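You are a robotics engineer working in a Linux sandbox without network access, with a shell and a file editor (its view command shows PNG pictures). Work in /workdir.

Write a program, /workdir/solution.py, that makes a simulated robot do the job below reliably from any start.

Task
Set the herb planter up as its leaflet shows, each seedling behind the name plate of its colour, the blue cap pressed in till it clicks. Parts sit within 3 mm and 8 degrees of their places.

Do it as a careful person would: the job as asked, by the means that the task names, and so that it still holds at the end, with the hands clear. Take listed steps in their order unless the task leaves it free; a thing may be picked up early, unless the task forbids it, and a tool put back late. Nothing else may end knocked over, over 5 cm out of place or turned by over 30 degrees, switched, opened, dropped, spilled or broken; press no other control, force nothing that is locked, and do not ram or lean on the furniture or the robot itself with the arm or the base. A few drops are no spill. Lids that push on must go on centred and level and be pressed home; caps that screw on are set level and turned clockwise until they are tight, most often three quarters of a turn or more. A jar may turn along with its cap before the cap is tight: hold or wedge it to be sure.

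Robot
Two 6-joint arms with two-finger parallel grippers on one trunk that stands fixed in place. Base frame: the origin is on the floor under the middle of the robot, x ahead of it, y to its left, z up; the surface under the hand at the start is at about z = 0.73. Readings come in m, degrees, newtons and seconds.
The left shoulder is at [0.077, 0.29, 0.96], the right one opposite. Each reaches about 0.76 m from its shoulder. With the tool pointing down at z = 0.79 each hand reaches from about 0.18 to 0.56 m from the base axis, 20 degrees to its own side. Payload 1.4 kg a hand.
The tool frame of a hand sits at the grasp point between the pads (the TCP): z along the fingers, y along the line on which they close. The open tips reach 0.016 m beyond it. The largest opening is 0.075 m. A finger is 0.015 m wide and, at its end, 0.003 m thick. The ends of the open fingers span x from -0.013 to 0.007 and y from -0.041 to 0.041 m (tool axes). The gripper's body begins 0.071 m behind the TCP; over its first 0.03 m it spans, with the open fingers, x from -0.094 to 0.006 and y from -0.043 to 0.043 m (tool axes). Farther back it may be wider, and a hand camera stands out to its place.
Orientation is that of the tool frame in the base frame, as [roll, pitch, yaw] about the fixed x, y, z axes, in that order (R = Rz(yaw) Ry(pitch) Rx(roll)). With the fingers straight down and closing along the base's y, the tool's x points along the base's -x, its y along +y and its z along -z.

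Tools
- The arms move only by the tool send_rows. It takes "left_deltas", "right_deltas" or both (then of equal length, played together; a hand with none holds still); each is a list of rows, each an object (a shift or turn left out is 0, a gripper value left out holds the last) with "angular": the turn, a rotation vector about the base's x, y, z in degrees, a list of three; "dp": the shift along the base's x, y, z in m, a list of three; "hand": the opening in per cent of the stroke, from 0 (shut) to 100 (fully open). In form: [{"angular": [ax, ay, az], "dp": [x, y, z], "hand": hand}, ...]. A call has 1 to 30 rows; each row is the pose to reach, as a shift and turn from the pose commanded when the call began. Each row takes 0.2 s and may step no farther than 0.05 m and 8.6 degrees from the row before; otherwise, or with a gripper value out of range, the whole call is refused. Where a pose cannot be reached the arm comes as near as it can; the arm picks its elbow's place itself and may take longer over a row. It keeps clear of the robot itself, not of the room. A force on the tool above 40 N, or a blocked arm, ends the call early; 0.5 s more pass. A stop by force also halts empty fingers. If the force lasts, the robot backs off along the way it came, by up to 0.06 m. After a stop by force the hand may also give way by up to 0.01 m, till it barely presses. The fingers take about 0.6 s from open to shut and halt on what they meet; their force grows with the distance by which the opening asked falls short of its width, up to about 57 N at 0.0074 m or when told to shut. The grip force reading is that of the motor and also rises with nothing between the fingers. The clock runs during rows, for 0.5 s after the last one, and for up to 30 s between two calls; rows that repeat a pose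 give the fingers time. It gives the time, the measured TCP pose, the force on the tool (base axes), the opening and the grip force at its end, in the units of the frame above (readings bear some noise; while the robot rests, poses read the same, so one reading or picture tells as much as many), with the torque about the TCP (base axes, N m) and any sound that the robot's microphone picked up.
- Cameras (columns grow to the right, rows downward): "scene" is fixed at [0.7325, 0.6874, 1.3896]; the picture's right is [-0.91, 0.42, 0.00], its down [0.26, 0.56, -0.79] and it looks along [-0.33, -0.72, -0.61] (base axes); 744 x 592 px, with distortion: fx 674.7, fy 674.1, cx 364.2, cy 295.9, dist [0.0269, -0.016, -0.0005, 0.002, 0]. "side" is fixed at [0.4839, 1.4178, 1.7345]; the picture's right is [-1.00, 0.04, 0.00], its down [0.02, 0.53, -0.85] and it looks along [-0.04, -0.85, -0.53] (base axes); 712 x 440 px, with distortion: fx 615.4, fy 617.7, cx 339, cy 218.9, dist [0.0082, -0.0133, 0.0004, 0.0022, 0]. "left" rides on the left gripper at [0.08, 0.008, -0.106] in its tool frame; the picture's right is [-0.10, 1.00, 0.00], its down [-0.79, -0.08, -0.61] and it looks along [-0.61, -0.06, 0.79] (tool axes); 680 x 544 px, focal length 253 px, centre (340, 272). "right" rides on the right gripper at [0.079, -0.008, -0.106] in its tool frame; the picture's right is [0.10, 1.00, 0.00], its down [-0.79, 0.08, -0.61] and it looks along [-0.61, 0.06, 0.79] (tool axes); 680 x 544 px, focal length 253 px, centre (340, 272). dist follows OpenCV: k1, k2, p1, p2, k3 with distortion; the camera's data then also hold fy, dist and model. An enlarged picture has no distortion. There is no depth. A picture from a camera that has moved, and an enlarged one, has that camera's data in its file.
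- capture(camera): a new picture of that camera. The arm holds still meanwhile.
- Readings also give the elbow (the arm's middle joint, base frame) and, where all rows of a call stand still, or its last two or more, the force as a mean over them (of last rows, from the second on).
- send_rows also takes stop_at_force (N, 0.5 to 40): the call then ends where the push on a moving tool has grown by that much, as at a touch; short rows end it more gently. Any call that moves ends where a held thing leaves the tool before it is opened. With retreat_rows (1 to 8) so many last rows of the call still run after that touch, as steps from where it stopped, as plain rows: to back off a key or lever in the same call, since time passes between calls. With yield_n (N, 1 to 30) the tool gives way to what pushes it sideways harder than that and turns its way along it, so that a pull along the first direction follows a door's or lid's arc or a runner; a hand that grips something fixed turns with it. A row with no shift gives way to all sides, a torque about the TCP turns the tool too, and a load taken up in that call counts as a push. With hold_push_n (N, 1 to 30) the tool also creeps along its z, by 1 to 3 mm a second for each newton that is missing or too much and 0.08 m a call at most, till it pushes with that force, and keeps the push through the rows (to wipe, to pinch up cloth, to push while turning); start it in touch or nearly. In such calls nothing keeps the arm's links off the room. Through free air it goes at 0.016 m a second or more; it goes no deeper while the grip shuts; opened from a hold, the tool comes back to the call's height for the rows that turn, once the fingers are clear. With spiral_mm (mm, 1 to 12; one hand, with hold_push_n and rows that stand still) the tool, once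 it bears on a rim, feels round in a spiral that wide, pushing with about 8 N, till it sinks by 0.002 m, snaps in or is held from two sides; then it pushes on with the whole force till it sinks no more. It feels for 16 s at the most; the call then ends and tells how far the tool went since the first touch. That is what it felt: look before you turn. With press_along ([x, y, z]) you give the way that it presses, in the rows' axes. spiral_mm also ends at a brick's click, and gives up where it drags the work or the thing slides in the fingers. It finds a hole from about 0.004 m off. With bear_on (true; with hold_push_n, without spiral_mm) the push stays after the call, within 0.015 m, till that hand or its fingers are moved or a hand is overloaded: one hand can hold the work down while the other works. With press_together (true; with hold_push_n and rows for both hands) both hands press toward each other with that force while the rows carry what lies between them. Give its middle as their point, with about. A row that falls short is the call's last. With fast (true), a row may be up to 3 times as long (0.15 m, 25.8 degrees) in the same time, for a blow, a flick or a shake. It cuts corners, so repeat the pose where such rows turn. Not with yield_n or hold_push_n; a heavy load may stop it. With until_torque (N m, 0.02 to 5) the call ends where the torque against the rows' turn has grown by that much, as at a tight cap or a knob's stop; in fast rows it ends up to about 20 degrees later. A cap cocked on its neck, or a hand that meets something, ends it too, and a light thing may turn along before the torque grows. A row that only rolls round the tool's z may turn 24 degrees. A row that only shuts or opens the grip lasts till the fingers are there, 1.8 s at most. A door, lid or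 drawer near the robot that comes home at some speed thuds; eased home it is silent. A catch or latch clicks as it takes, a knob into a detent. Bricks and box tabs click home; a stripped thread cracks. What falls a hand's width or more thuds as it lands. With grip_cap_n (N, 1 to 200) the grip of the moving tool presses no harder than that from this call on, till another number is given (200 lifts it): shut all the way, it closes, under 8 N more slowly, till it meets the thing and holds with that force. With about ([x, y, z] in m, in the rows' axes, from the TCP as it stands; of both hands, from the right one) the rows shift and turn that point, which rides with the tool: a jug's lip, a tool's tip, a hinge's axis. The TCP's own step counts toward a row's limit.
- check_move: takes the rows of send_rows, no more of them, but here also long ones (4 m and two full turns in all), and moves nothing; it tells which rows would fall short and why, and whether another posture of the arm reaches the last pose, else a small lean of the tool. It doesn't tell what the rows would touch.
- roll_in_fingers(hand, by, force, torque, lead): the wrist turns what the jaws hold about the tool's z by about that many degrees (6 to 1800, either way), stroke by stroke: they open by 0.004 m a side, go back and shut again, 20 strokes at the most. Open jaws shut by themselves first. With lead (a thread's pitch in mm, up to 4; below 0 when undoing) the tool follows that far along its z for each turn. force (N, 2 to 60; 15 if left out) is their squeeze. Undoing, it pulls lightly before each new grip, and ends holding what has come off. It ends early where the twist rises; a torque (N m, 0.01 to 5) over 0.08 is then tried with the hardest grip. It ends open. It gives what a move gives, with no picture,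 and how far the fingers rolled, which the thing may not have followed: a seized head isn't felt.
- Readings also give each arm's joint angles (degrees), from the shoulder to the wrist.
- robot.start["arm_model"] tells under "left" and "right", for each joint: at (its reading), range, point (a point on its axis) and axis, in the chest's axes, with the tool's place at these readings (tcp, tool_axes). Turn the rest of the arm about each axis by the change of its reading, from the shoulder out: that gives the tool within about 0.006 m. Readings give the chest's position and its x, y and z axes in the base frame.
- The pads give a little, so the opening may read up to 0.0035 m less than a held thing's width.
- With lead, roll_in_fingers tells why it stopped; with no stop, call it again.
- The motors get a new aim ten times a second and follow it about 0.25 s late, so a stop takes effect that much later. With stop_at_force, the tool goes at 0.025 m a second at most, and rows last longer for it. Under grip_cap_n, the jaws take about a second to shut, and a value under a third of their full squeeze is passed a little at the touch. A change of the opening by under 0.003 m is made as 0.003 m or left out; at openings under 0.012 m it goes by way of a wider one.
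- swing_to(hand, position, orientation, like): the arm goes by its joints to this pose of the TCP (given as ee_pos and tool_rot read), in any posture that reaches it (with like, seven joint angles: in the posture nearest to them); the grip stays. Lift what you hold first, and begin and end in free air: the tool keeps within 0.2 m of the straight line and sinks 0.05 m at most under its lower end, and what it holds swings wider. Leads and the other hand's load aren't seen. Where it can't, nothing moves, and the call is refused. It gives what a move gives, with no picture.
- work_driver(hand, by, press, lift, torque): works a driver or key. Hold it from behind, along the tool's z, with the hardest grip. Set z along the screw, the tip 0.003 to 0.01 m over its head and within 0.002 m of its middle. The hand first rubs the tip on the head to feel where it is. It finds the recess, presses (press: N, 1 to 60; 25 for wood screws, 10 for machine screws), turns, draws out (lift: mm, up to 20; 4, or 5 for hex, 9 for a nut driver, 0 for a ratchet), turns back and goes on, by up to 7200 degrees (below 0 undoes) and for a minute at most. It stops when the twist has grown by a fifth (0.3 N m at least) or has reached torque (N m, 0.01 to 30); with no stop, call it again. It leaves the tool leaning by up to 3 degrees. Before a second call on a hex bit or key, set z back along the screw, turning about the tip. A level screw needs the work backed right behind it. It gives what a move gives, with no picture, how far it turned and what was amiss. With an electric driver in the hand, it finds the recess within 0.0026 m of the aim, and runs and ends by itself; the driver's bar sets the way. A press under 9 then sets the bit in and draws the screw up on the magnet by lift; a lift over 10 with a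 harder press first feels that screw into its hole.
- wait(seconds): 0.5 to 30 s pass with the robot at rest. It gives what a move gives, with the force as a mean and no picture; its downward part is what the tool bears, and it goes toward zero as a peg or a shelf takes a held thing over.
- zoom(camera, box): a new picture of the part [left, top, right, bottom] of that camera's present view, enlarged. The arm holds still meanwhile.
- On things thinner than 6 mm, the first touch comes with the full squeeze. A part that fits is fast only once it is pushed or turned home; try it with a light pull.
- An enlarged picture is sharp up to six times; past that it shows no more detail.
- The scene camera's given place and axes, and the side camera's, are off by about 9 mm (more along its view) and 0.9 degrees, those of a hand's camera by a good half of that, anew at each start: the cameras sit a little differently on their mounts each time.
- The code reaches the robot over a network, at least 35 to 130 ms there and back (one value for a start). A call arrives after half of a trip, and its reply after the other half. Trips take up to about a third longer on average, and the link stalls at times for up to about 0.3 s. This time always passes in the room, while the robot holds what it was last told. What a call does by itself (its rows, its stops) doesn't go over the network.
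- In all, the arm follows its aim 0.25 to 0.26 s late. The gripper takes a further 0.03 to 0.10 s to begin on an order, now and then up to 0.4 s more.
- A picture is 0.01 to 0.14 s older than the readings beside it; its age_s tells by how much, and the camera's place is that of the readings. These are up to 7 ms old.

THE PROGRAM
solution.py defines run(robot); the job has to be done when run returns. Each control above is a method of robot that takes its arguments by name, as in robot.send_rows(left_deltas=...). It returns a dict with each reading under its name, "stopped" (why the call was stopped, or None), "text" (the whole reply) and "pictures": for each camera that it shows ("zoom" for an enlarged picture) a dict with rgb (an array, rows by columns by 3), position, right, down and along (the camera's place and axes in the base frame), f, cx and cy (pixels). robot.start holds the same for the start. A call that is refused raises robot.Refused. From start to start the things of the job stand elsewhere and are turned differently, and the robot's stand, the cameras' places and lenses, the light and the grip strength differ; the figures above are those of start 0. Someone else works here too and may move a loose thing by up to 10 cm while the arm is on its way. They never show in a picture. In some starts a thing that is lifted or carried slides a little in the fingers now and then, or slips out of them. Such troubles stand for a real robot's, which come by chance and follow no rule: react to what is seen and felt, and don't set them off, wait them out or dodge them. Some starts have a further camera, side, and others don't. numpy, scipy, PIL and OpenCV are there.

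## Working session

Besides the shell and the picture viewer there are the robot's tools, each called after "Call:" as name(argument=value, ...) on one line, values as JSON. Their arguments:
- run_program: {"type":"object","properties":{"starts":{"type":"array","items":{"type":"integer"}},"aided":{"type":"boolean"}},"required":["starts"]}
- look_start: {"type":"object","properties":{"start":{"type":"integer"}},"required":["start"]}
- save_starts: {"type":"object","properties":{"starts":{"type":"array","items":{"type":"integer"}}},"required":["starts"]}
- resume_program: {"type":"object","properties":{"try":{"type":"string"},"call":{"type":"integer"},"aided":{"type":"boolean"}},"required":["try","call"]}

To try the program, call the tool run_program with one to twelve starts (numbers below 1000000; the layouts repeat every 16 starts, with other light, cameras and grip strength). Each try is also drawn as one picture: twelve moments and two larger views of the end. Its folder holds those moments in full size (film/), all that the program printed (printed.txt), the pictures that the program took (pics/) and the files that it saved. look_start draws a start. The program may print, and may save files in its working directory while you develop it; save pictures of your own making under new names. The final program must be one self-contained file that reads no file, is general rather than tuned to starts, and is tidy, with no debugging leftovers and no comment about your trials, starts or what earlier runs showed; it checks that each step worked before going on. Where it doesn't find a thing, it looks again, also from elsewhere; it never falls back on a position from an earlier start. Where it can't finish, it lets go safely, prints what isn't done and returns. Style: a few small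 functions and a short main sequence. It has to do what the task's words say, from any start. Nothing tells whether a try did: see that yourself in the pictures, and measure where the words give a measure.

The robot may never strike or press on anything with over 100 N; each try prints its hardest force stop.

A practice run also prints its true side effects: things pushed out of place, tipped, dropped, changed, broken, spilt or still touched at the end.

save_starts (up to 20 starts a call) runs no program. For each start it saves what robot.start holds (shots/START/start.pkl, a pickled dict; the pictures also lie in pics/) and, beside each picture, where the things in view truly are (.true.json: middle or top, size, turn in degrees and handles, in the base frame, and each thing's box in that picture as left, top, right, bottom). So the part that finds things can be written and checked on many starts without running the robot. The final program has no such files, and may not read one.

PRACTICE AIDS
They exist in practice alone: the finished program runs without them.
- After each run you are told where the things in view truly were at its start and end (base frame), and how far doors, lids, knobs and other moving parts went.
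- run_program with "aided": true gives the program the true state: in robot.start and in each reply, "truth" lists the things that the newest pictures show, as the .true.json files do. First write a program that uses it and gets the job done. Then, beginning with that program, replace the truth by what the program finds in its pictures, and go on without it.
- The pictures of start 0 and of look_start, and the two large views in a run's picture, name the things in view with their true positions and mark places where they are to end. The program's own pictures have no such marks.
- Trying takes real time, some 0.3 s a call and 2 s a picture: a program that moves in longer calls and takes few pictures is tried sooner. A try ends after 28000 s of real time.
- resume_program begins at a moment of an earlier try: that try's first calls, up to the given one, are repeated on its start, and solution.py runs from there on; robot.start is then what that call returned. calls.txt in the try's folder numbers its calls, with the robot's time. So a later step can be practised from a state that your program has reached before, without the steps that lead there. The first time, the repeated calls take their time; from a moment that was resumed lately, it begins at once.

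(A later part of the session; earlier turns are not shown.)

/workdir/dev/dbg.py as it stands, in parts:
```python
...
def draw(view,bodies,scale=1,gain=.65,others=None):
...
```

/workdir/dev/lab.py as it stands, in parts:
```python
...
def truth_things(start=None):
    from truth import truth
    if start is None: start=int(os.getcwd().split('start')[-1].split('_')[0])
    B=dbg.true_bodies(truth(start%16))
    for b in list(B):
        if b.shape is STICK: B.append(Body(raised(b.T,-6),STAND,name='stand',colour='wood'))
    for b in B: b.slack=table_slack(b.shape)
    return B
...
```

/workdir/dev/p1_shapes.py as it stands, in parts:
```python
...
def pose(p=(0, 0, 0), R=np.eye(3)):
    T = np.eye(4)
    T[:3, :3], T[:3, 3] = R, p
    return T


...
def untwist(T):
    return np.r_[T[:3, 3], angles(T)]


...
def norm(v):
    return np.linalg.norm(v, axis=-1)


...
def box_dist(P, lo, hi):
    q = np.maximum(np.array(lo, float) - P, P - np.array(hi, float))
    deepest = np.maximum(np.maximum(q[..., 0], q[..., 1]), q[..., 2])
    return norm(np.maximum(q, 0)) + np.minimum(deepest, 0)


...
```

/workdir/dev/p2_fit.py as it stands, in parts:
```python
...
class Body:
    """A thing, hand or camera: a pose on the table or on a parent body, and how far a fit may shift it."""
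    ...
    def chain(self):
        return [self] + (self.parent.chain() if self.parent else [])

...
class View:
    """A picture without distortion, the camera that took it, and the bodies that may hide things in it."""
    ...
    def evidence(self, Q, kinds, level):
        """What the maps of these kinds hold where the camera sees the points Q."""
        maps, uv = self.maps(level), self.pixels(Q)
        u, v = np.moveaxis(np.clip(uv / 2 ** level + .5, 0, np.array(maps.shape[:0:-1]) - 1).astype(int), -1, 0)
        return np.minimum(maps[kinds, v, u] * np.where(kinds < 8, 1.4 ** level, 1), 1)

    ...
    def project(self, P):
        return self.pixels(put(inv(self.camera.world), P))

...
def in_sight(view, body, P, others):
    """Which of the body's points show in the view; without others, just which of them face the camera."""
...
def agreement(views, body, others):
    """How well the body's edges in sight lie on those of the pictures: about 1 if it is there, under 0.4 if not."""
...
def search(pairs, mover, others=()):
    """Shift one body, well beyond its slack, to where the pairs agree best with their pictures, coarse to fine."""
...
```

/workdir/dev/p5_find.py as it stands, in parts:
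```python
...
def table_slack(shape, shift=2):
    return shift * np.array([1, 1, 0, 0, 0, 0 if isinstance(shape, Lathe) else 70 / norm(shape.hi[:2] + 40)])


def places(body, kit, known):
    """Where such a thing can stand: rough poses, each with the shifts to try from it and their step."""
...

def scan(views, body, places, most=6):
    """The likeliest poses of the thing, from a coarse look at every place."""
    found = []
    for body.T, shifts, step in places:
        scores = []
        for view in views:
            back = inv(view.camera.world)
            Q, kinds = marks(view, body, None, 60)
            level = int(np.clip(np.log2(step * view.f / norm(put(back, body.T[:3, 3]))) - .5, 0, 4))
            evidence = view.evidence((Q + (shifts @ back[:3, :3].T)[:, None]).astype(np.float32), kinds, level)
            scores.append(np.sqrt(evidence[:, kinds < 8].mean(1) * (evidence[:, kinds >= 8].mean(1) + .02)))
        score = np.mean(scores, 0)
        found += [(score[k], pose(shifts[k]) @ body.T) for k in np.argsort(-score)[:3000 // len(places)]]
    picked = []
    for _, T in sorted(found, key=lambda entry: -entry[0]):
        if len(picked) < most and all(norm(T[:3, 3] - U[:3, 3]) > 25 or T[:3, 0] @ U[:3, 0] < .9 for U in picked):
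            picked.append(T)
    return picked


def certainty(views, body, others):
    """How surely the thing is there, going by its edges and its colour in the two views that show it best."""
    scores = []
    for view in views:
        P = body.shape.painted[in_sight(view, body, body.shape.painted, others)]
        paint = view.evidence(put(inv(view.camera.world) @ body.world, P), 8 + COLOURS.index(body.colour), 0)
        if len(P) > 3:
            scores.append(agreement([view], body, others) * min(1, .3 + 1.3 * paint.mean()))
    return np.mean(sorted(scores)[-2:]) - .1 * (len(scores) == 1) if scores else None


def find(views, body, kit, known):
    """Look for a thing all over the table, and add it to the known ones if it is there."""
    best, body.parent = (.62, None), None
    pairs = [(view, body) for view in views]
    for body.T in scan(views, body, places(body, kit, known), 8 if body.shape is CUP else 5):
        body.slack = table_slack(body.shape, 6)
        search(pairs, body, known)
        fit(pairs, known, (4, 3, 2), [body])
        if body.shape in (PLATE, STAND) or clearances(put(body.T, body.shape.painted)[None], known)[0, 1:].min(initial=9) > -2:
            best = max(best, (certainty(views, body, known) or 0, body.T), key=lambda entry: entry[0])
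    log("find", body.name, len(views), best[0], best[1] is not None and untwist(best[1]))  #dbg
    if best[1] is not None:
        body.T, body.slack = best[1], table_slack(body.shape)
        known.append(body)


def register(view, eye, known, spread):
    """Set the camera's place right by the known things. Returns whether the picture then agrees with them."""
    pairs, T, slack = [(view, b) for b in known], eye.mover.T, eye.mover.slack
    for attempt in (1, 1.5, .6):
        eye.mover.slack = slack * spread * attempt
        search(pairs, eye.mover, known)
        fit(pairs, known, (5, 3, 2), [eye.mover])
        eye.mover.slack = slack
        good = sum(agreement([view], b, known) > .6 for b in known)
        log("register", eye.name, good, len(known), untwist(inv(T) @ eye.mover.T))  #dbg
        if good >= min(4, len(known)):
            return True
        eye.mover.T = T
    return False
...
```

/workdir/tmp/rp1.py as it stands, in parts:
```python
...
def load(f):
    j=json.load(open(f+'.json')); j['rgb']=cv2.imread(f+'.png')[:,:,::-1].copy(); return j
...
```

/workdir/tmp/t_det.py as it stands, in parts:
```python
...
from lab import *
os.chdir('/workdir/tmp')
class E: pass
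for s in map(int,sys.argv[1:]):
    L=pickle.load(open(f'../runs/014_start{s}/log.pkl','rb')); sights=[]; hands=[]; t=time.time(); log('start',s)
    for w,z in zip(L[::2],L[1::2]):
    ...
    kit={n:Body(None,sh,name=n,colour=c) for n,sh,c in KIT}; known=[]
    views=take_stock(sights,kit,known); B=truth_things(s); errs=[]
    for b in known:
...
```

```bash
cd /workdir; cat dev/p6_job.py dev/exp.py dev/lab.py dev/devlog.py dev/dbg.py
```

```text
from p5_find import *
# ---------------------------------------------------------------- picking and placing

TRUNK = Body(np.eye(4), Block((0, -420, 700), (175, 420, 880)))
DOWN = [0, 0, -1]
# For each kind of part: the squeeze (N), how deep it goes into its seat and its play there (mm).
SQUEEZE = {PLATE: 60, LID: 45, CAP: 60, STICK: 45, CUP: 25, POT: 25}
DEPTH = {PLATE: 10, LID: 8, CAP: 8, STICK: 54, CUP: 36.4, POT: 41}
PLAY = {PLATE: .6, LID: 1, CAP: .3, STICK: .7, CUP: 2, POT: 2.3}


def facing(T, part, hint):
    """Of the poses that the part's symmetry makes equal to T, the one nearest to the hint."""
    R = T[:3, :3].T @ hint[:3, :3]
    spin = np.degrees(np.arctan2(R[1, 0] - R[0, 1], R[0, 0] + R[1, 1]))
    return T @ pose(R=turn(0, 0, {LID: 0, PLATE: 180 * round(spin / 180)}.get(part.shape, spin)))


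def misfit(part, T):
    """The shift and turn of the part from the pose T."""
    return untwist(inv(facing(T, part, part.world)) @ part.world)


def check_hold(arm, views):
    """Make sure that the part is still in the fingers, and measure anew how it sits there if it has slid."""
    part = arm.held
    if arm.gap < arm.held_gap * .5:
        raise Trouble(f"the {part.name} slipped out of the fingers")
    if agreement(views, part, arm.things) < .85 * arm.held_fit:
        was = part.world.copy(), agreement(views, part, arm.things)  #dbg
        part.parent.slack = np.array([3, .5, 4, 2, 7, 2.])
        search([(view, part) for view in views], part.parent, arm.things)
        fit([(view, part) for view in views], arm.things, (4, 3, 2, 2), [part.parent])
        arm.held_fit = agreement(views, part, arm.things)
        log("slid", was[1], arm.held_fit, untwist(inv(was[0]) @ part.world))  #dbg
        if arm.held_fit < .5:
            raise Trouble(f"the {part.name} sits askew in the fingers")


def pick(arm, part, grip, G, bodies):
    arm.travel(raised(part.world @ G, 45), bodies, opening=grip.opening)
    planned = part.world
    for height in (12, 0, None):
        views = arm.look([part], (part.world @ G)[:3, 3])
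        log("pick", height, agreement(views, part, arm.things), np.r_[difference(part.world @ G, arm.hand.T)], arm.offset)  #dbg
        if agreement(views, part, arm.things) < .55 or norm(misfit(part, planned)[:3]) > 12:
            raise Trouble(f"the {part.name} is not where it was")
        if height is not None:
            arm.settle(raised(part.world @ G, height))
    if norm(difference(part.world @ G, arm.hand.T)[0]) > 2.5:
        arm.settle(part.world @ G)
    arm.fingers(0, grip_cap_n=SQUEEZE[part.shape])
    if not -5 < arm.gap - grip.width < 2 or arm.gap < 1.5:
        raise Trouble(f"the fingers missed the {part.name}")
    part.attach(Body(np.eye(4), parent=arm.hand, slack=(.2, 2, .2, 2, .3, 2)))
    part.slack, arm.held, arm.held_gap = np.zeros(6), part, arm.gap
    views = arm.look(focus=arm.hand.T[:3, 3])
    fit([(view, part) for view in views], arm.things, (12, 7, 4, 3, 2), [part.parent])
    arm.held_fit = agreement(views, part, arm.things)
    log("held", arm.gap, arm.held_fit, untwist(part.parent.T))  #dbg
    arm.move(raised(arm.hand.T, 45))


def holding(arm, T):
    """The tool pose that puts the held part at the pose T."""
    return T @ inv(arm.held.world) @ arm.hand.T


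def hover(arm, target, holder, bodies, within):
    """Bring the held part to the pose that target() gives, by sight."""
    arm.travel(holding(arm, raised(target(), 20)), bodies)
    for attempt in range(4):
        views = arm.look([holder] if holder else [], target()[:3, 3], 140)
        check_hold(arm, views)
        off = untwist(inv(target()) @ arm.held.world)
        log("hover", off, holder and agreement(views, holder, arm.things), agreement(views, arm.held, arm.things), arm.offset)  #dbg
        if holder and agreement(views, holder, arm.things) < .5:
            raise Trouble(f"the {holder.name} is not where it was")
        if attempt and norm(off[:2]) < within:
            break
        arm.settle(holding(arm, target()))


def press(arm, force, poses=None, **options):
    """Push the held part down with this force, going through the poses meanwhile."""
    reply = arm.send([arm.hand.T] * 6 if poses is None else poses, hold_push_n=force, press_along=DOWN, **options)
    log("press", force, options, misfit(arm.held, arm.goal()) if arm.held else "", reply[arm.side + "_wrist_force"], brief(reply))  #dbg
    return reply


def slot_in(arm, goal, holder, bodies):
    """A plate goes in by one corner first and is then wiped against that end of its slot."""
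    tilts = [pose((-2.2 * s, 0, DEPTH[PLATE] + 4), turn(0, 6 * s, 0)) for s in (1, -1)]
    tilt = max(tilts, key=lambda T: leeway(arm.stance(holding(arm, goal() @ T)))[0])
    hover(arm, lambda: goal() @ tilt, holder, bodies, 1.2)
    wipe = blend(arm.hand.T, pose(-2.2 * tilt[0, 3] * goal()[:3, 0]) @ arm.hand.T, 6)
    press(arm, 3, wipe[[0, 0, 0, 1, 2, 3, 4, 5, 5, 5, 5]])
    if misfit(arm.held, goal())[2] > 5.5:
        press(arm, 5, spiral_mm=4)
    return misfit(arm.held, goal())[2] < 5.5


def feel_in(arm, goal, holder, bodies):
    """A part with little play is let down lightly; if it stays on the rim, it feels round for its seat."""
    depth = DEPTH[arm.held.shape]
    hover(arm, lambda: raised(goal(), depth + 3), holder, bodies, .9)
    press(arm, 2, [arm.hand.T] * 4)
    if misfit(arm.held, goal())[2] > depth - 4:
        press(arm, 6, spiral_mm=4)
    if arm.held.shape is CAP:
        press(arm, 30)
    return misfit(arm.held, goal())[2] < depth - 4


def lower(arm, goal, holder):
    """Let the held part down onto its place, or until the fingers are about to touch what is there."""
    T, fingers = holding(arm, goal()), Hand(arm.gap + 12).fingers
    near = [b for b in arm.things if b is not arm.held]
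    heights = np.arange(0, 20.)
    room = clearances(puts(np.array([raised(T, dz) for dz in heights]), fingers), near).min(1)
    T = raised(T, heights[np.argmax(room > 2)])
    if T[2, 3] < arm.hand.T[2, 3] - 2:
        arm.move(T, 8)
    log("lower", heights[np.argmax(room > 2)], np.r_[difference(T, arm.hand.T)])  #dbg
    return arm.hand.T[2, 3] < T[2, 3] + 3.5


def let_go(arm, T, holder):
    """Open the fingers and draw the hand up. The part is then taken to lie at the pose T on the holder."""
    part, arm.held = arm.held, None
    arm.fingers(arm.gap + 12)
    part.T, part.parent = T, None
    part.attach(holder)
    arm.move(raised(arm.hand.T, 45))


def place(arm, T, holder, bodies, final):
    """Put the held part at the pose T, in its seat on the holder or at a rest."""
    part, seat = arm.held, inv(holder.world) @ T if holder else T
    goal = (lambda: holder.world @ seat) if holder else (lambda: seat)
    arm.goal = goal  #dbg
    if final and PLAY[part.shape] < 2:
        way_in = slot_in if part.shape is PLATE else feel_in
        for _ in range(3):
            if way_in(arm, goal, holder, bodies):
                break
            arm.move(raised(arm.hand.T, 15))
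        else:
            raise Trouble(f"the {part.name} does not go in")
    else:
        hover(arm, lambda: raised(goal(), DEPTH[part.shape] + 5 if final else 12), holder, bodies, 2)
    if not lower(arm, goal, holder):
        raise Trouble(f"the {part.name} is caught on something")
    let_go(arm, goal(), holder)
    play = PLAY[part.shape] if final else 3
    part.slack = np.array([play, play, 3, 4, 4, 1]) if final else ON_TABLE
    views = arm.look([part, holder] if holder else [part], part.world[:3, 3])
    log("placed", agreement(views, part, arm.things), misfit(part, goal()))  #dbg
    if agreement(views, part, arm.things) < .55:
        raise Trouble(f"the {part.name} is not where it was put")


class Job:
    def __init__(self, robot):
        self.robot, self.things = robot, []
        self.arms = [Arm(robot, side, self.things) for side in ("left", "right")]

    def bodies(self, arm=None):
        return self.things + [TRUNK] + [other.hand for other in self.arms if arm and other is not arm]

    def park(self, arm):
        T = arm.poses([(np.sign(arm.shoulder[1]) * 25, 260, 235, 170, 0, 0)])[0]
        if norm(difference(T, arm.hand.T)[0]) > 30:
            arm.travel(T, self.bodies(arm))

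    def rests(self, part):
        """Free poses where the part may be put down for a new grip, each with what it then lies on."""
        if part.shape is LID:
            return [(self.trough.world @ pose((0, 0, 54), turn(0, 0, spin)), self.trough)
                    for spin in (180, 60, 90, 120, 240, 270, 300)]
        if part.shape in (PLATE, STICK):
            return []
        others = [b for b in self.things if b is not part]
        hull = cv2.convexHull(np.float32([b.world[:2, 3] for b in self.things]))
        spots = np.array([p for p in grid(range(230, 640, 25), range(-350, 351, 25), [TABLE])
                          if cv2.pointPolygonTest(hull, tuple(p[:2]), False) > 0])
        room = clearances(spots[:, None] + grid([0], [0], (10, 40)), others, 90)[:, 1:].min(1)
        found = []
        for k in np.argsort(-room):
            if room[k] > 48 and all(norm(T[:3, 3] - spots[k]) > 70 for T, _ in found):
                found.append((pose(spots[k]), None))
        return found[:8]

    def install(self, part, holder, seat):
        for _ in range(4):
            goal = holder.world @ seat
            off = misfit(part, goal)
            if norm(off[:3]) < 2.8 and norm(off[3:]) < 5:
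                return True
            rests = self.rests(part)
            move = next_move(part, goal, [T for T, _ in rests], self.arms, self.bodies())
            if not move:
                raise Trouble(f"the {part.name} is out of reach")
            arm, grip, G, stop, G_end = move
            log(part.name, arm.side, "final" if stop is goal else "rest", "width", grip.width, arm.stance(part.world @ G), arm.stance(stop @ G_end))  #dbg
            self.park(self.arms[arm is self.arms[0]])
            on = holder if stop is goal else next(b for T, b in rests if T is stop)
            end = stop @ G_end @ inv(G)
            pick(arm, part, grip, G, self.bodies(arm))
            place(arm, end, on, self.bodies(arm), stop is goal)
from lab import *
import traceback
def run(robot):
    job=Job(robot); job.things+=truth_things(); B=job.things; by={b.name:b for b in B}; trough=job.trough=by['planter trough']; lid=by['planter lid']
    for a in job.arms: a.calibrate()
    for a,s in zip(job.arms,(1,-1)):
        a.travel(pose((345,s*290,1030),turn(0,0,-s*45)@turn(0,180-36,0)),job.bodies(a)); a.look(); log(a.side,a.offset)
    herbs=('basil','chives','thyme'); cups=[b for b in B if b.shape is CUP]
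    steps=[(by[h+' name plate'],trough,pose((x,SLOT_Y,FLOOR_Z))) for h,x in zip(herbs,CUP_X)]+[(lid,trough,pose((0,0,54))),(by['filler cap'],lid,pose((CAP_X,0,8))),(by['dipstick'],lid,pose((STICK_X,0,16-53.8)))]
    steps+=[(c,lid,pose((x,0,16-36.4))) for c,x in zip(cups,CUP_X)]+[(by[h+' seedling'],c,pose((0,0,3))) for h,c in zip(herbs,cups)]
    for st in steps:
        try: log('=== done',st[0].name,job.install(*st))
        except Trouble as e:
            log('TROUBLE',e); print('TROUBLE',e); break
import sys,os,pickle,time
sys.path.insert(0,'/workdir/tmp')
from p6_job import *
import dbg
def truth_things(start=None):
    from truth import truth
    if start is None: start=int(os.getcwd().split('start')[-1].split('_')[0])
    B=dbg.true_bodies(truth(start%16))
    for b in list(B):
        if b.shape is STICK: B.append(Body(raised(b.T,-6),STAND,name='stand',colour='wood'))
    for b in B: b.slack=table_slack(b.shape)
    return B
def shot(robot,cam,point,span,tag):
    p=robot.capture(camera=cam)['pictures'][cam]; z=robot.zoom(camera=cam,box=box_round(View(p),np.array(point,float),span))['pictures']['zoom']
    cv2.imwrite(f'{tag}_{cam}.png',(255*(z['rgb'][:,:,::-1]/255.)**.65).astype(np.uint8)); return z
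import sys,numpy as np,cv2,time
np.set_printoptions(suppress=True,precision=1,linewidth=200)
_N=[0]; _F=[None]; T0=time.time()
def fmt(v): return f'{v:.2f}' if isinstance(v,(float,np.floating)) else str(v)
def log(*a):
    if _F[0] is None: _F[0]=open('log.txt','w')
    print(f'[{_N[0]} {time.time()-T0:.0f}s]',*map(fmt,a),file=_F[0],flush=True)
def brief(r):
    keep=[l for l in r['text'].split('\n') if not any(k in l for k in ('_ee_pos','_tool_rot','joint angles','_elbow','chest','_torque','clock','finger_gap','grasp_force','wrist_force','mean force','joints allow'))]
    return ' | '.join(keep)[:300]
def odd(r,options):
    if 'hold_push_n' not in options and (r['stopped'] or brief(r)): log('  !',r['stopped'],brief(r),[k for k in r if 'sound' in k])
def snap(arm,views):
    import dbg
    _N[0]+=1
    cv2.imwrite(f'o{_N[0]:03d}.jpg',np.hstack([dbg.draw(v,arm.things,others=arm.things) for v in views]))
from p2_fit import *
import p2_fit
def draw(view,bodies,scale=1,gain=.65,others=None):
    im=(255*(view.rgb[:,:,::-1]/255.)**gain).astype(np.uint8); im=cv2.resize(im,None,fx=scale,fy=scale,interpolation=cv2.INTER_CUBIC)
    for b in bodies:
        P,Q,uv,n=edge_samples(view,b); k=in_sight(view,b,P,bodies if others is None else others)
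        if not k.any(): continue
        off,w=find_edges(view,uv[k],n[k],2)
        for u,o,c in zip(uv[k],off,w):
            cv2.circle(im,tuple(np.int32(((u+.5)*scale-.5)*8)),8,(0,255,0) if abs(o)<1.2 and c>.2 else (0,0,255),-1,cv2.LINE_AA,3)
    return im
def tool(r,h): return pose(np.array(r[h+'_ee_pos'])*1000,Rotation.from_euler('xyz',r[h+'_tool_rot'],degrees=True).as_matrix())
def true_bodies(T):
    out=[]
    for t in T:
        n=t['name']; s=TROUGH if 'trough' in n else LID if 'lid' in n else CUP if 'cup' in n else POT if 'seedl' in n else PLATE if 'name pl' in n else CAP if 'cap' in n else STICK if n=='dipstick' else None
        if s is None: continue
        W=pose((t['centre'][0]*1000,t['centre'][1]*1000,t['foot_top_z'][0]*1000),turn(0,0,t['yaw']))
        if s is TROUGH: W=W@pose((0,14,0))
        c={'bas':'purple','chi':'green','thy':'yellow','fil':'blue','dip':'red','gro':'black'}.get(n[:3],'wood' if s is LID else 'cream' if s is TROUGH else None)
        out.append(Body(W,s,name=n,colour=c))
        if n=='thyme name plate': out.append(Body(raised(W,-6),RACK,name='rack',colour='wood'))
    return out
```

View /workdir/start0/pics/000_scene.png

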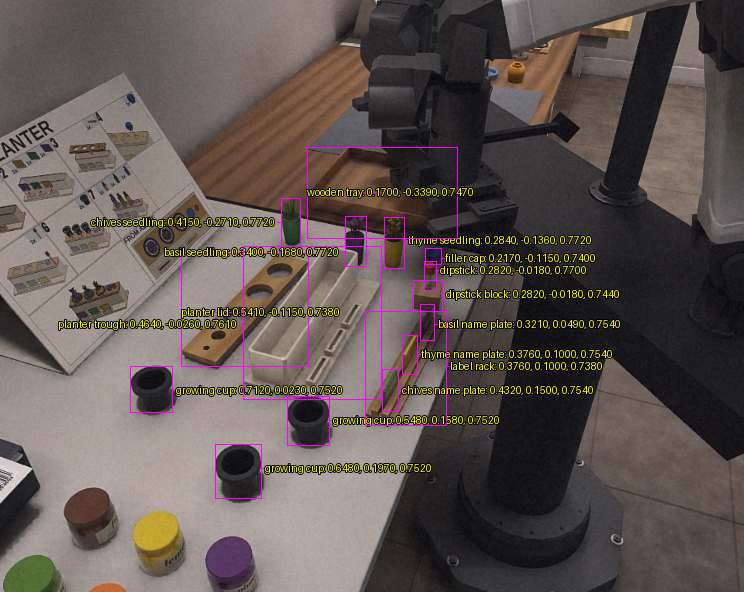

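```bash
cd /workdir; python3 - <<'E'
import pickle
L=pickle.load(open('runs/014_start36/log.pkl','rb'))
for e in L: print(e['cam'],[k for k in e],e['pic']['rgb'].shape,round(e['pic']['f']), e.get('hand',[[0]*4]*3)[0][3] if 'hand' in e else '')
E
cat tmp/grid.py; cat tmp/truth.py
```

```text
scene ['cam', 'box', 'pic'] (592, 744, 3) 796 
scene ['cam', 'box', 'pic'] (590, 744, 3) 1321 
side ['cam', 'box', 'pic'] (440, 712, 3) 615 
side ['cam', 'box', 'pic'] (443, 712, 3) 1646 
left ['cam', 'box', 'pic', 'hand', 'mount'] (544, 680, 3) 253 342.5
left ['cam', 'box', 'pic', 'hand', 'mount'] (544, 680, 3) 455 342.5
right ['cam', 'box', 'pic', 'hand', 'mount'] (544, 680, 3) 253 341.2
right ['cam', 'box', 'pic', 'hand', 'mount'] (544, 680, 3) 456 341.2
import cv2, numpy as np, sys
out=sys.argv[1]; n=int(sys.argv[2]); ims=[cv2.imread(f) for f in sys.argv[3:]]
h=max(i.shape[0] for i in ims); w=max(i.shape[1] for i in ims)
ims=[cv2.copyMakeBorder(i,0,h-i.shape[0],0,w-i.shape[1],0) for i in ims]
while len(ims)%n: ims.append(ims[0]*0)
cv2.imwrite(out,np.vstack([np.hstack(ims[i:i+n]) for i in range(0,len(ims),n)]))
import json,glob,pickle,numpy as np
def truth(i):
    th={}
    for f in glob.glob(f'/workdir/shots/{i}/pics/*.true.json'):
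        for t in json.load(open(f))['things']:
            th[(t['name'],tuple(t['centre']))]=t
    return [th[k] for k in sorted(th)]
def start(i): return pickle.load(open(f'/workdir/shots/{i}/start.pkl','rb'))
```

```bash
cd /workdir; python3 - <<'E'
s=open('dev/p5_find.py').read()
a=s.index('def certainty'); 
s=s[:a]+'''def certainty(views, body, others):
    """How surely the thing is there, going by its edges and its colour in the two views that show it best."""
    scores = []
    for view in views:
        P = body.shape.painted[in_sight(view, body, body.shape.painted, others)]
        if len(P) > max(3, len(body.shape.painted) / 12):
            paint = view.evidence(put(inv(view.camera.world) @ body.world, P), 8 + COLOURS.index(body.colour), 0)
            scores.append(agreement([view], body, others) * min(1, .3 + 1.3 * paint.mean()))
    return np.mean(sorted(scores)[-2:]) - .1 * (len(scores) < min(2, len(views))) if scores else None


def rate(views, body, others):
    """Fit the thing to the views and tell its certainty. The cameras may give a little meanwhile."""
    movers = [(b, b.T) for view in views for b in view.camera.chain()]
    fit([(view, body) for view in views], others, (4, 3, 2))
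    sure = certainty(views, body, others)
    for b, b.T in movers:
        pass
    return sure


def taken(body, known):
    """Whether the middle of the thing lies within a known one."""
    middle = put(body.world, (body.shape.lo + body.shape.hi) / 2)
    return any(box_dist(put(inv(b.world), middle), b.shape.lo, b.shape.hi) < 4 for b in known if b.shape is not STICK)


def find(views, body, kit, known):
    """Look for a thing all over the table, and add it to the known ones if it is there."""
    best, body.parent = (.7, None), None
    tried = []  #dbg
    for body.T in scan(views, body, places(body, kit, known), known):
        body.slack = table_slack(body.shape, 6)
        search([(view, body) for view in views], body, known)
        sure = rate(views, body, known) or 0
        tried.append(f"{sure:.2f}@{body.T[0, 3]:.0f},{body.T[1, 3]:.0f}")  #dbg
        if sure > best[0] and not taken(body, known):
            best = sure, body.T
        if best[0] > .9:
            break
    log("find", body.name, len(views), best[0], *tried)  #dbg
    if best[1] is not None:
        body.T, body.slack = best[1], table_slack(body.shape)
        known.append(body)


def register(view, eye, known, spread):
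    """Set the camera's place right by the known things. Returns whether the picture then agrees with them."""
    pairs, T, slack = [(view, b) for b in known], eye.mover.T, eye.mover.slack
    for attempt in (1, 1.5, .6):
        eye.mover.slack = slack * spread * attempt
        search(pairs, eye.mover, known)
        fit(pairs, known, (5, 3, 2), [eye.mover])
        eye.mover.slack = slack
        good = sum(agreement([view], b, known) > .6 for b in known)
        log("register", eye.name, good, len(known), untwist(inv(T) @ eye.mover.T))  #dbg
        if good >= min(4, len(known)):
            return True
        eye.mover.T = T
    return False


def adjust(views, known, anchors, shift):
    """Fit the cameras and all known things together."""
    for body in known:
        body.slack = table_slack(body.shape, shift)
    fit([(view, b) for view in views for b in known], known, (4, 3, 3, 2, 2), anchors=anchors)
    for body in known:
        body.slack = table_slack(body.shape)


def take_stock(sights, kit, known):
    """Bring the known things up to date from one new view of each eye."""
    first, anchors, views = not known, {eye.mover: eye.mover.T for eye, _ in sights}, []
    for eye, view in sights:
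        if not known or register(view, eye, known, 2 if first else 1):
            views.append(view)
            adjust(views, known, anchors, 40 if first else 2)
        for body in [b for b in kit.values() if b not in known]:
            if first and len(known) < 7:
                find(views, body, kit, known)
                adjust(views, known, anchors, 40)
    for body in list(known):
        sure = certainty(views, body, known)
        if sure is not None and sure < .6:
            log("lost", body.name, sure)  #dbg
            known.remove(body)
    for body in [b for b in kit.values() if b not in known]:
        find(views, body, kit, known)
    return views
'''
s=s.replace("def scan(views, body, places, most=6):","def scan(views, body, places, known):")
s=s.replace('''    for _, T in sorted(found, key=lambda entry: -entry[0]):
        if len(picked) < most and all(norm(T[:3, 3] - U[:3, 3]) > 25 or T[:3, 0] @ U[:3, 0] < .9 for U in picked):
            picked.append(T)
    return picked''','''    for _, T in sorted(found, key=lambda entry: -entry[0]):
        if len(picked) < 8 and all(norm(T[:3, 3] - U[:3, 3]) > 25 or T[:3, 0] @ U[:3, 0] < .9 for U in picked):
            picked += [] if taken(Body(T, body.shape), known) else [T]
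    return picked''')
open('dev/p5_find.py','w').write(s)
E
mkdir -p tmp/a tmp/b; sed -i "s#os.chdir('/workdir/tmp')#os.chdir('/workdir/tmp/'+sys.argv.pop(1))#; s#f'../runs#f'/workdir/runs#" tmp/t_det.py
export OMP_NUM_THREADS=1 OPENBLAS_NUM_THREADS=1
(python3 tmp/t_det.py a 33 34 35 36 37 39 > tmp/a/out.txt 2>&1 &  python3 tmp/t_det.py b 41 42 43 45 46 47 > tmp/b/out.txt 2>&1; wait); cat tmp/a/out.txt tmp/b/out.txt
```

```text
33 17s views 4/4 missing ['chives plate'] bias [0.3 2.1 0. ] max dev [1.4 2.5 0.6] least sure basil plate 0.47
34 16s views 4/4 missing ['basil plate', 'chives plate'] bias [4.1 0.5 0. ] max dev [5.4 3.1 1.1] least sure cup 2 0.31
35 16s views 4/4 missing ['basil plate', 'chives plate'] bias [-1.2  3.2  0. ] max dev [4.  3.2 0.4] least sure cup 2 0.51
36 15s views 4/4 missing [] bias [ 1.3 -3.6  0. ] max dev [1.8 5.2 1.1] least sure cup 3 0.49
37 16s views 4/4 missing [] bias [-3.5  5.3  0. ] max dev [1.3 3.8 1.5] least sure cup 3 0.63
39 16s views 4/4 missing ['basil plate', 'chives plate'] bias [1.3 3.6 0. ] max dev [3.8 4.9 1.4] least sure thyme plate 0.41
41 16s views 4/4 missing ['basil plate', 'chives plate'] bias [-0.8  1.7  0. ] max dev [3.2 4.2 0.5] least sure cup 3 0.57
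42 18s views 4/4 missing ['basil plate', 'chives plate'] bias [-0.9  0.2  0. ] max dev [2.5 2.2 0.3] least sure cup 3 0.45
43 16s views 4/4 missing ['basil plate', 'chives plate'] bias [-3.2 -2.8  0. ] max dev [2.  3.7 0.5] least sure thyme seedling 0.29
45 16s views 4/4 missing ['chives plate'] bias [-0.9  0.1  0. ] max dev [4.  3.2 0.7] least sure basil plate 0.49
46 15s views 4/4 missing ['basil plate', 'chives plate'] bias [-0.9 -0.3  0. ] max dev [1.4 5.4 0.6] least sure cup 2 0.49
47 15s views 4/4 missing [] bias [ 0.1 -0.4  0. ] max dev [2.6 2.6 1.1] least sure chives plate 0.46
```

```bash
cd /workdir; cat >> tmp/t_det.py <<'E'
    cv2.imwrite(f'd{s}.jpg',np.vstack([np.hstack([cv2.resize(dbg.draw(v,known),(700,540)) for v in r]) for r in (views[:2],views[-2:])]))
E
export OMP_NUM_THREADS=1 OPENBLAS_NUM_THREADS=1; python3 tmp/t_det.py a 34; cut -c1-170 tmp/a/log.txt
```

```text
34 15s views 4/4 missing ['basil plate', 'chives plate'] bias [4.1 0.5 0. ] max dev [5.4 3.1 1.1] least sure cup 2 0.31
[0 0s] start 34
[0 5s] find trough 1 1.30 1.30@488,-44
[0 7s] find lid 1 1.04 1.04@564,-146
[0 8s] find rack 1 0.98 0.98@408,107
[0 8s] find cap 1 0.93 0.93@237,-52
[0 9s] find dipstick 1 0.84 0.84@287,-7 0.12@213,-351 0.11@201,-293 0.19@620,-315 0.19@265,-181 0.15@247,-162 0.18@228,-143 0.18@705,-233
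[0 9s] find dipstick block 1 1.00 1.00@287,-7
[0 9s] find cup 1 1 1.03 1.03@739,157
[0 10s] register side 6 7 [-5.9 -1.9  0.3 -0.3 -0.2 -0.4]
[0 10s] register left 7 7 [-10.1   6.2   7.3  -0.1   0.9   4.9]
[0 11s] register right 7 7 [-3.3 -7.9  1.9  1.9  1.4 -3.1]
[0 12s] find cup 2 4 1.02 1.02@742,62
[0 12s] find cup 3 4 1.02 1.02@612,104
[0 13s] find basil seedling 4 1.02 1.02@360,-180
[0 14s] find chives seedling 4 1.07 1.07@319,-240
[0 14s] find thyme seedling 4 1.02 1.02@279,-188
[0 15s] find basil plate 4 0.70 0.55@351,59 0.56@351,59 0.31@449,169 0.31@400,114 0.31@400,114
[0 15s] find chives plate 4 0.70 0.66@449,169 0.31@400,114 0.30@351,59 0.66@449,169 0.31@400,114
[0 15s] find thyme plate 4 0.90 0.90@400,114
```

View /workdir/tmp/a/d34.jpg

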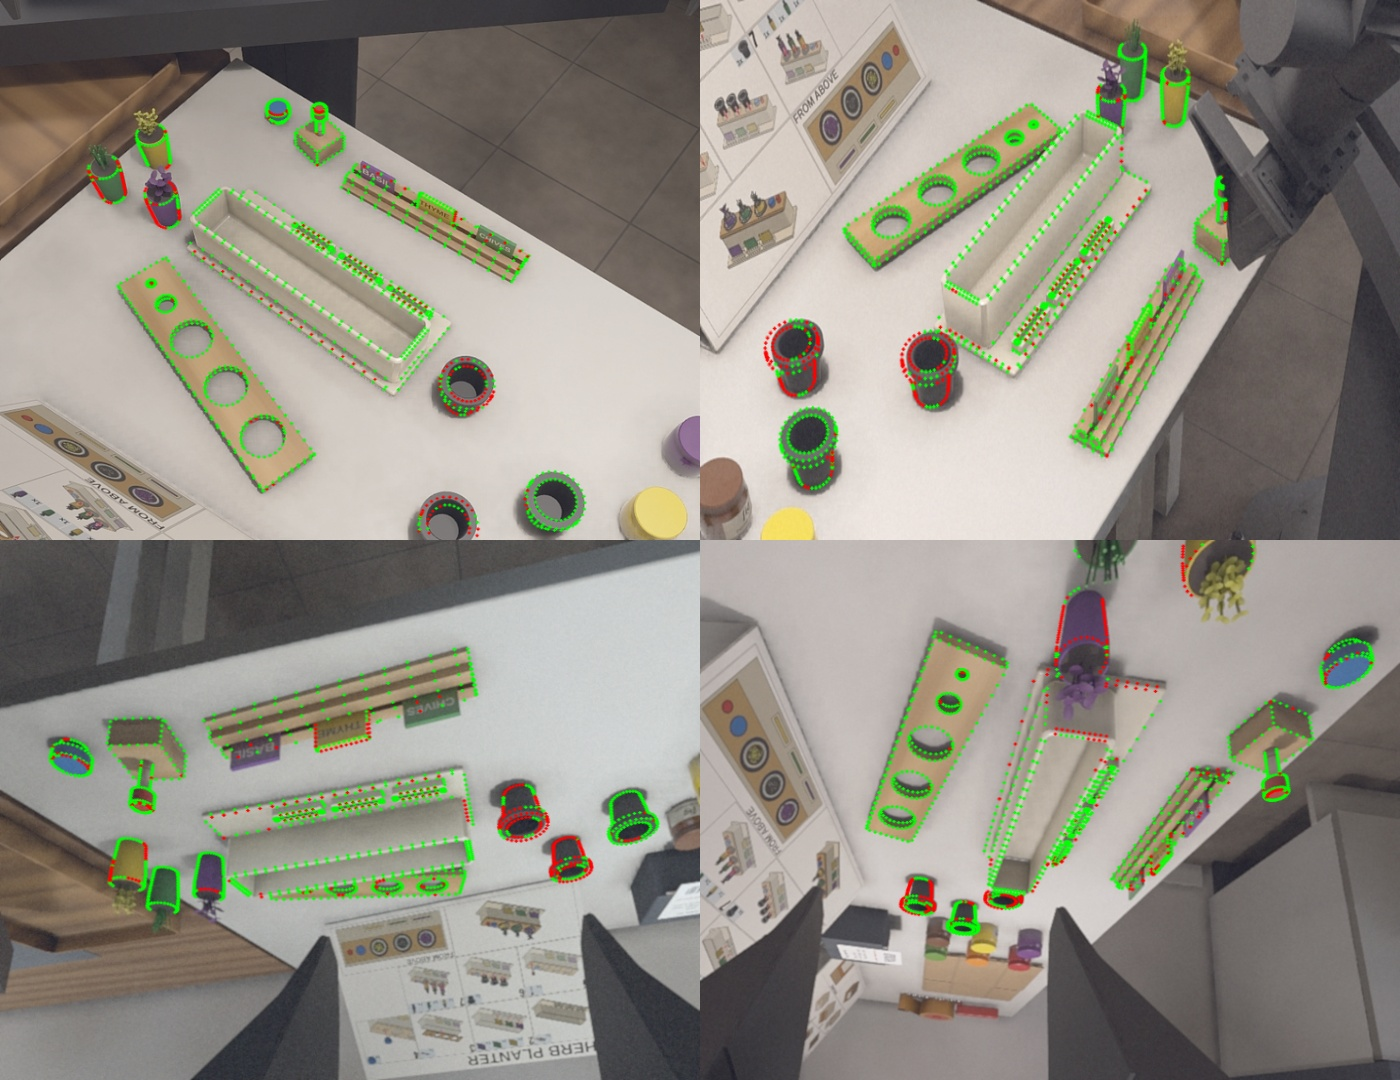

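```bash
cd /workdir; python3 - <<'E'
s=open('dev/p5_find.py').read()
s=s.replace('''    """Fit the thing to the views and tell its certainty. The cameras may give a little meanwhile."""
    movers = [(b, b.T) for view in views for b in view.camera.chain()]
    fit([(view, body) for view in views], others, (4, 3, 2))
    sure = certainty(views, body, others)
    for b, b.T in movers:
        pass
    return sure
''','''    """The thing's certainty when each camera may give a little."""
    poses = {b: b.T for view in views for b in view.camera.chain() + body.chain()}
    fit([(view, body) for view in views], others, (3, 2))
    sure = certainty(views, body, others)
    for b, T in poses.items():
        b.T = T
    return sure
''')
s=s.replace("min(1, .3 + 1.3 * paint.mean())","min(1, .25 + 1.3 * paint.mean() ** .5)")
s=s.replace('''    for body in [b for b in kit.values() if b not in known]:
        find(views, body, kit, known)
    return views''','''    for body in [b for b in kit.values() if b not in known]:
        find(views, body, kit, known)
    adjust(views, known, anchors, 10 if first else 2)
    return views''')
open('dev/p5_find.py','w').write(s)
E
cat > tmp/det.sh <<'E'
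export OMP_NUM_THREADS=1 OPENBLAS_NUM_THREADS=1; cd /workdir
(python3 tmp/t_det.py a 33 34 35 36 37 39 > tmp/a/out.txt 2>&1 &  python3 tmp/t_det.py b 41 42 43 45 46 47 > tmp/b/out.txt 2>&1; wait); cat tmp/a/out.txt tmp/b/out.txt
E
bash tmp/det.sh; grep -h find tmp/[ab]/log.txt | awk '{for(i=3;i<=NF;i++) if ($i ~ /^[0-9]\.[0-9][0-9]$/ && $i<0.88) {print; break}}' | cut -c1-150 | head -30
```

```text
33 16s views 4/4 missing [] bias [0.4 1.2 0. ] max dev [1.2 1.3 0.8] least sure basil plate 0.81
34 16s views 4/4 missing [] bias [3.4 0.8 0. ] max dev [1.2 1.6 1.7] least sure basil plate 0.8
35 17s views 4/4 missing [] bias [-1.3  3.2  0. ] max dev [0.9 1.4 0.7] least sure basil plate 0.75
36 16s views 4/4 missing [] bias [ 0.9 -3.3  0. ] max dev [0.6 1.3 1.1] least sure chives plate 0.86
37 21s views 4/4 missing [] bias [-3.4  4.8  0. ] max dev [0.9 1.6 1.7] least sure chives plate 0.87
39 32s views 4/4 missing [] bias [0.7 3.7 0. ] max dev [2.1 1.9 0.8] least sure chives plate 0.75
41 16s views 4/4 missing ['chives plate'] bias [-0.9  1.4  0. ] max dev [1.1 1.2 0.6] least sure basil plate 0.85
42 17s views 4/4 missing ['basil plate', 'chives plate'] bias [-1.   0.3  0. ] max dev [2.  0.9 0.3] least sure thyme plate 0.9
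43 16s views 4/4 missing ['basil plate', 'chives plate'] bias [-3.6 -0.4  0. ] max dev [2.1 1.5 0.5] least sure cap 0.95
45 16s views 4/4 missing [] bias [-0.7  0.   0. ] max dev [1.3 1.6 1.1] least sure chives plate 0.83
46 18s views 4/4 missing [] bias [-1.1 -0.   0. ] max dev [0.7 1.7 1.2] least sure chives plate 0.78
47 31s views 4/4 missing [] bias [ 0. -0.  0.] max dev [0.9 0.7 1.3] least sure basil plate 0.88
[0 15s] find basil plate 4 0.85 0.82@401,-102 0.85@400,-101 0.24@360,-39 0.24@319,24 0.24@360,-38
[0 25s] find dipstick 1 0.84 0.84@288,-6 0.21@213,-351 0.14@201,-292 0.16@621,-316 0.29@265,-180 0.21@247,-162 0.18@404,-316 0.15@705,-233
[0 31s] find basil plate 4 0.76 0.76@349,57 0.68@349,57 0.26@448,170 0.26@399,114 0.26@398,113
[0 48s] find basil plate 4 0.75 0.75@466,-100 0.75@465,-100 0.24@359,7 0.25@413,-47 0.25@413,-47
[0 48s] find chives plate 4 0.81 0.81@359,7 0.81@360,7 0.25@413,-47 0.13@466,-100
[0 74s] find cap 1 0.70 0.22@378,395 0.22@242,-311 0.42@290,36 0.33@381,378 0.43@455,296 0.37@364,407 0.38@329,173 0.47@792,124
[0 85s] find chives plate 4 0.85 0.85@392,-88 0.85@392,-88 0.25@449,-137 0.25@449,-137
[0 102s] find rack 1 0.87 0.87@317,75 0.50@309,-390 0.49@501,-334 0.41@330,-397 0.41@576,-403 0.43@375,-322 0.37@405,-334 0.41@434,-334
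[0 117s] find basil plate 4 0.78 0.78@336,-2 0.78@336,-2 0.25@324,72 0.24@311,145 0.25@324,72
[0 117s] find chives plate 4 0.85 0.84@311,145 0.85@312,145 0.25@324,72 0.23@336,-3
[0 15s] find basil plate 4 0.82 0.82@340,-53 0.82@340,-53 0.26@300,10 0.25@258,73 0.26@299,10 0.22@286,31
[0 15s] find chives plate 4 0.70 0.66@258,73 0.66@258,73 0.26@300,10 0.26@299,10 0.16@341,-53
[0 25s] find dipstick 1 0.83 0.83@533,-115 0.53@292,356 0.45@320,361 0.55@180,326 0.42@320,360 0.42@802,228 0.32@156,256 0.10@226,316
[0 32s] find basil plate 4 0.70 0.62@440,-88 0.57@440,-89 0.23@405,-23 0.25@369,44 0.23@405,-23
[0 32s] find chives plate 4 0.70 0.57@369,44 0.59@369,43 0.25@440,-89 0.23@405,-23 0.25@440,-89
[0 48s] find basil plate 4 0.70 0.66@420,-71 0.70@420,-71 0.25@346,60 0.25@383,-5 0.25@383,-5
[0 48s] find chives plate 4 0.70 0.60@346,60 0.60@346,60 0.25@420,-71 0.25@383,-5 0.25@419,-69
[0 63s] find basil plate 4 0.84 0.83@366,36 0.84@366,36 0.25@475,139 0.25@421,87 0.25@421,88
[0 64s] find chives plate 4 0.85 0.82@475,139 0.85@475,139 0.25@421,87 0.26@420,87
[0 81s] find basil plate 4 0.82 0.82@430,-77 0.80@430,-77 0.24@316,20 0.25@373,-28 0.25@373,-28
[0 82s] find chives plate 4 0.79 0.78@316,20 0.79@316,20 0.25@373,-28 0.14@431,-78
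[0 113s] find basil plate 4 0.86 0.86@355,14 0.84@355,13 0.24@398,76 0.24@442,136 0.24@398,76
```

```bash
cd /workdir; cat > tmp/t_hue.py <<'E'
import sys,os; exec(open('/workdir/tmp/t_det.py').read().split('    views=take_stock')[0]+'''    views=take_stock(sights,kit,known); B=truth_things(s); r=kit['rack']; tr=[b for b in B if b.shape is RACK][0]
    for b in B:
        if b.shape is PLATE:
            b.T=pose(r.T[:3,3]-tr.T[:3,3])@b.T; out=[]
            for v in views:
                P=b.shape.painted[in_sight(v,b,b.shape.painted,[k for k in known if k.shape is not PLATE])]
                if len(P)<4: continue
                uv=v.project(put(b.T,P)).round().astype(int); hsv=cv2.cvtColor(cv2.GaussianBlur(v.rgb/v.white,(0,0),.8),cv2.COLOR_RGB2HSV)[uv[:,1],uv[:,0]]
                out.append(f'{len(P)} h{np.median(hsv[:,0]):.0f} s{np.percentile(hsv[:,1],50):.2f}/{np.percentile(hsv[:,1],80):.2f} v{np.median(hsv[:,2]):.2f} a{agreement([v],b,known):.1f}')
            print(s,b.colour,' | '.join(out))
''')
E
export OMP_NUM_THREADS=1 OPENBLAS_NUM_THREADS=1; (python3 tmp/t_hue.py a 41 42 > tmp/a/out.txt &  python3 tmp/t_hue.py b 43 35 > tmp/b/out.txt; wait); cat tmp/[ab]/out.txt
```

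```text
41 purple 20 h169 s0.22/0.24 v0.56 a1.0 | 20 h19 s0.24/0.28 v0.68 a1.0 | 20 h352 s0.19/0.25 v0.57 a1.0 | 20 h290 s0.26/0.29 v0.36 a1.0
41 green 25 h54 s0.31/0.36 v0.63 a1.0 | 20 h43 s0.35/0.39 v0.72 a1.0 | 20 h65 s0.31/0.36 v0.48 a0.8 | 20 h64 s0.25/0.36 v0.38 a0.9
41 yellow 28 h42 s0.55/0.59 v0.71 a1.0 | 20 h39 s0.56/0.60 v0.75 a0.9 | 20 h39 s0.58/0.61 v0.64 a1.0 | 20 h42 s0.54/0.63 v0.46 a1.0
42 purple 20 h340 s0.21/0.24 v0.51 a1.0 | 20 h7 s0.22/0.26 v0.55 a0.9 | 20 h22 s0.26/0.31 v0.55 a1.0 | 20 h274 s0.35/0.37 v0.40 a0.8
42 green 20 h54 s0.32/0.37 v0.58 a0.9 | 20 h46 s0.37/0.40 v0.50 a1.0 | 20 h39 s0.43/0.47 v0.56 a1.0 | 20 h103 s0.27/0.37 v0.41 a0.8
42 yellow 20 h41 s0.59/0.62 v0.65 a0.9 | 20 h39 s0.59/0.60 v0.62 a0.9 | 20 h36 s0.54/0.57 v0.66 a0.9 | 20 h44 s0.59/0.66 v0.54 a0.9
43 purple 20 h20 s0.26/0.28 v0.56 a0.7 | 20 h19 s0.23/0.27 v0.54 a0.9 | 20 h20 s0.23/0.31 v0.58 a1.0 | 20 h277 s0.31/0.33 v0.38 a0.9
43 green 20 h41 s0.37/0.41 v0.61 a1.0 | 20 h44 s0.36/0.39 v0.58 a0.9 | 20 h43 s0.39/0.46 v0.54 a1.0 | 20 h94 s0.27/0.40 v0.38 a0.9
43 yellow 20 h40 s0.56/0.61 v0.64 a0.9 | 20 h40 s0.55/0.59 v0.64 a1.0 | 20 h37 s0.56/0.57 v0.66 a1.0 | 20 h45 s0.56/0.66 v0.50 a1.0
35 purple 18 h321 s0.22/0.25 v0.46 a1.0 | 20 h344 s0.21/0.23 v0.45 a0.9 | 20 h336 s0.17/0.27 v0.45 a0.9 | 20 h269 s0.33/0.36 v0.36 a1.0
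35 green 20 h46 s0.31/0.38 v0.55 a1.0 | 20 h52 s0.32/0.34 v0.47 a1.0 | 20 h72 s0.26/0.41 v0.40 a0.9 | 20 h109 s0.24/0.32 v0.36 a0.8
35 yellow 20 h39 s0.54/0.61 v0.59 a1.0 | 20 h42 s0.56/0.59 v0.51 a0.9 | 20 h40 s0.59/0.62 v0.50 a0.9 | 20 h45 s0.55/0.63 v0.45 a1.0
```

```bash
cd /workdir; ls runs/018_start11/pics | head -30 | tr '\n' ' '; python3 - <<'E'
import pickle,cv2,numpy as np
L=pickle.load(open('runs/014_start43/log.pkl','rb'))
import sys; sys.path[:0]=['dev','tmp']
from lab import *
ims=[]
for w,z in zip(L[::2],L[1::2]):
    v=View(z['pic']); r=[b for b in truth_things(43) if b.shape is RACK][0]
    u=v.project(r.T[:3,3]+(0,0,20)).astype(int); u=np.clip(u,(110,80),v.size-(110,80)); ims.append(cv2.resize(v.rgb[u[1]-80:u[1]+80,u[0]-110:u[0]+110,::-1],None,fx=2.5,fy=2.5,interpolation=cv2.INTER_CUBIC))
cv2.imwrite('tmp/pl.png',np.vstack([np.hstack(ims[:2]),np.hstack(ims[2:])]))
E
```

```text
000_left.json 000_left.png 000_right.json 000_right.png 000_scene.json 000_scene.png 000_side.json 000_side.png 002_zoom.json 002_zoom.png 004_zoom.json 004_zoom.png 006_zoom.json 006_zoom.png 009_zoom.json 009_zoom.png 011_left.json 011_left.png 014_right.json 014_right.png 016_right.json 016_right.png 018_right.json 018_right.png 021_right.json 021_right.png 023_right.json 023_right.png 028_left.json 028_left.png 
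```

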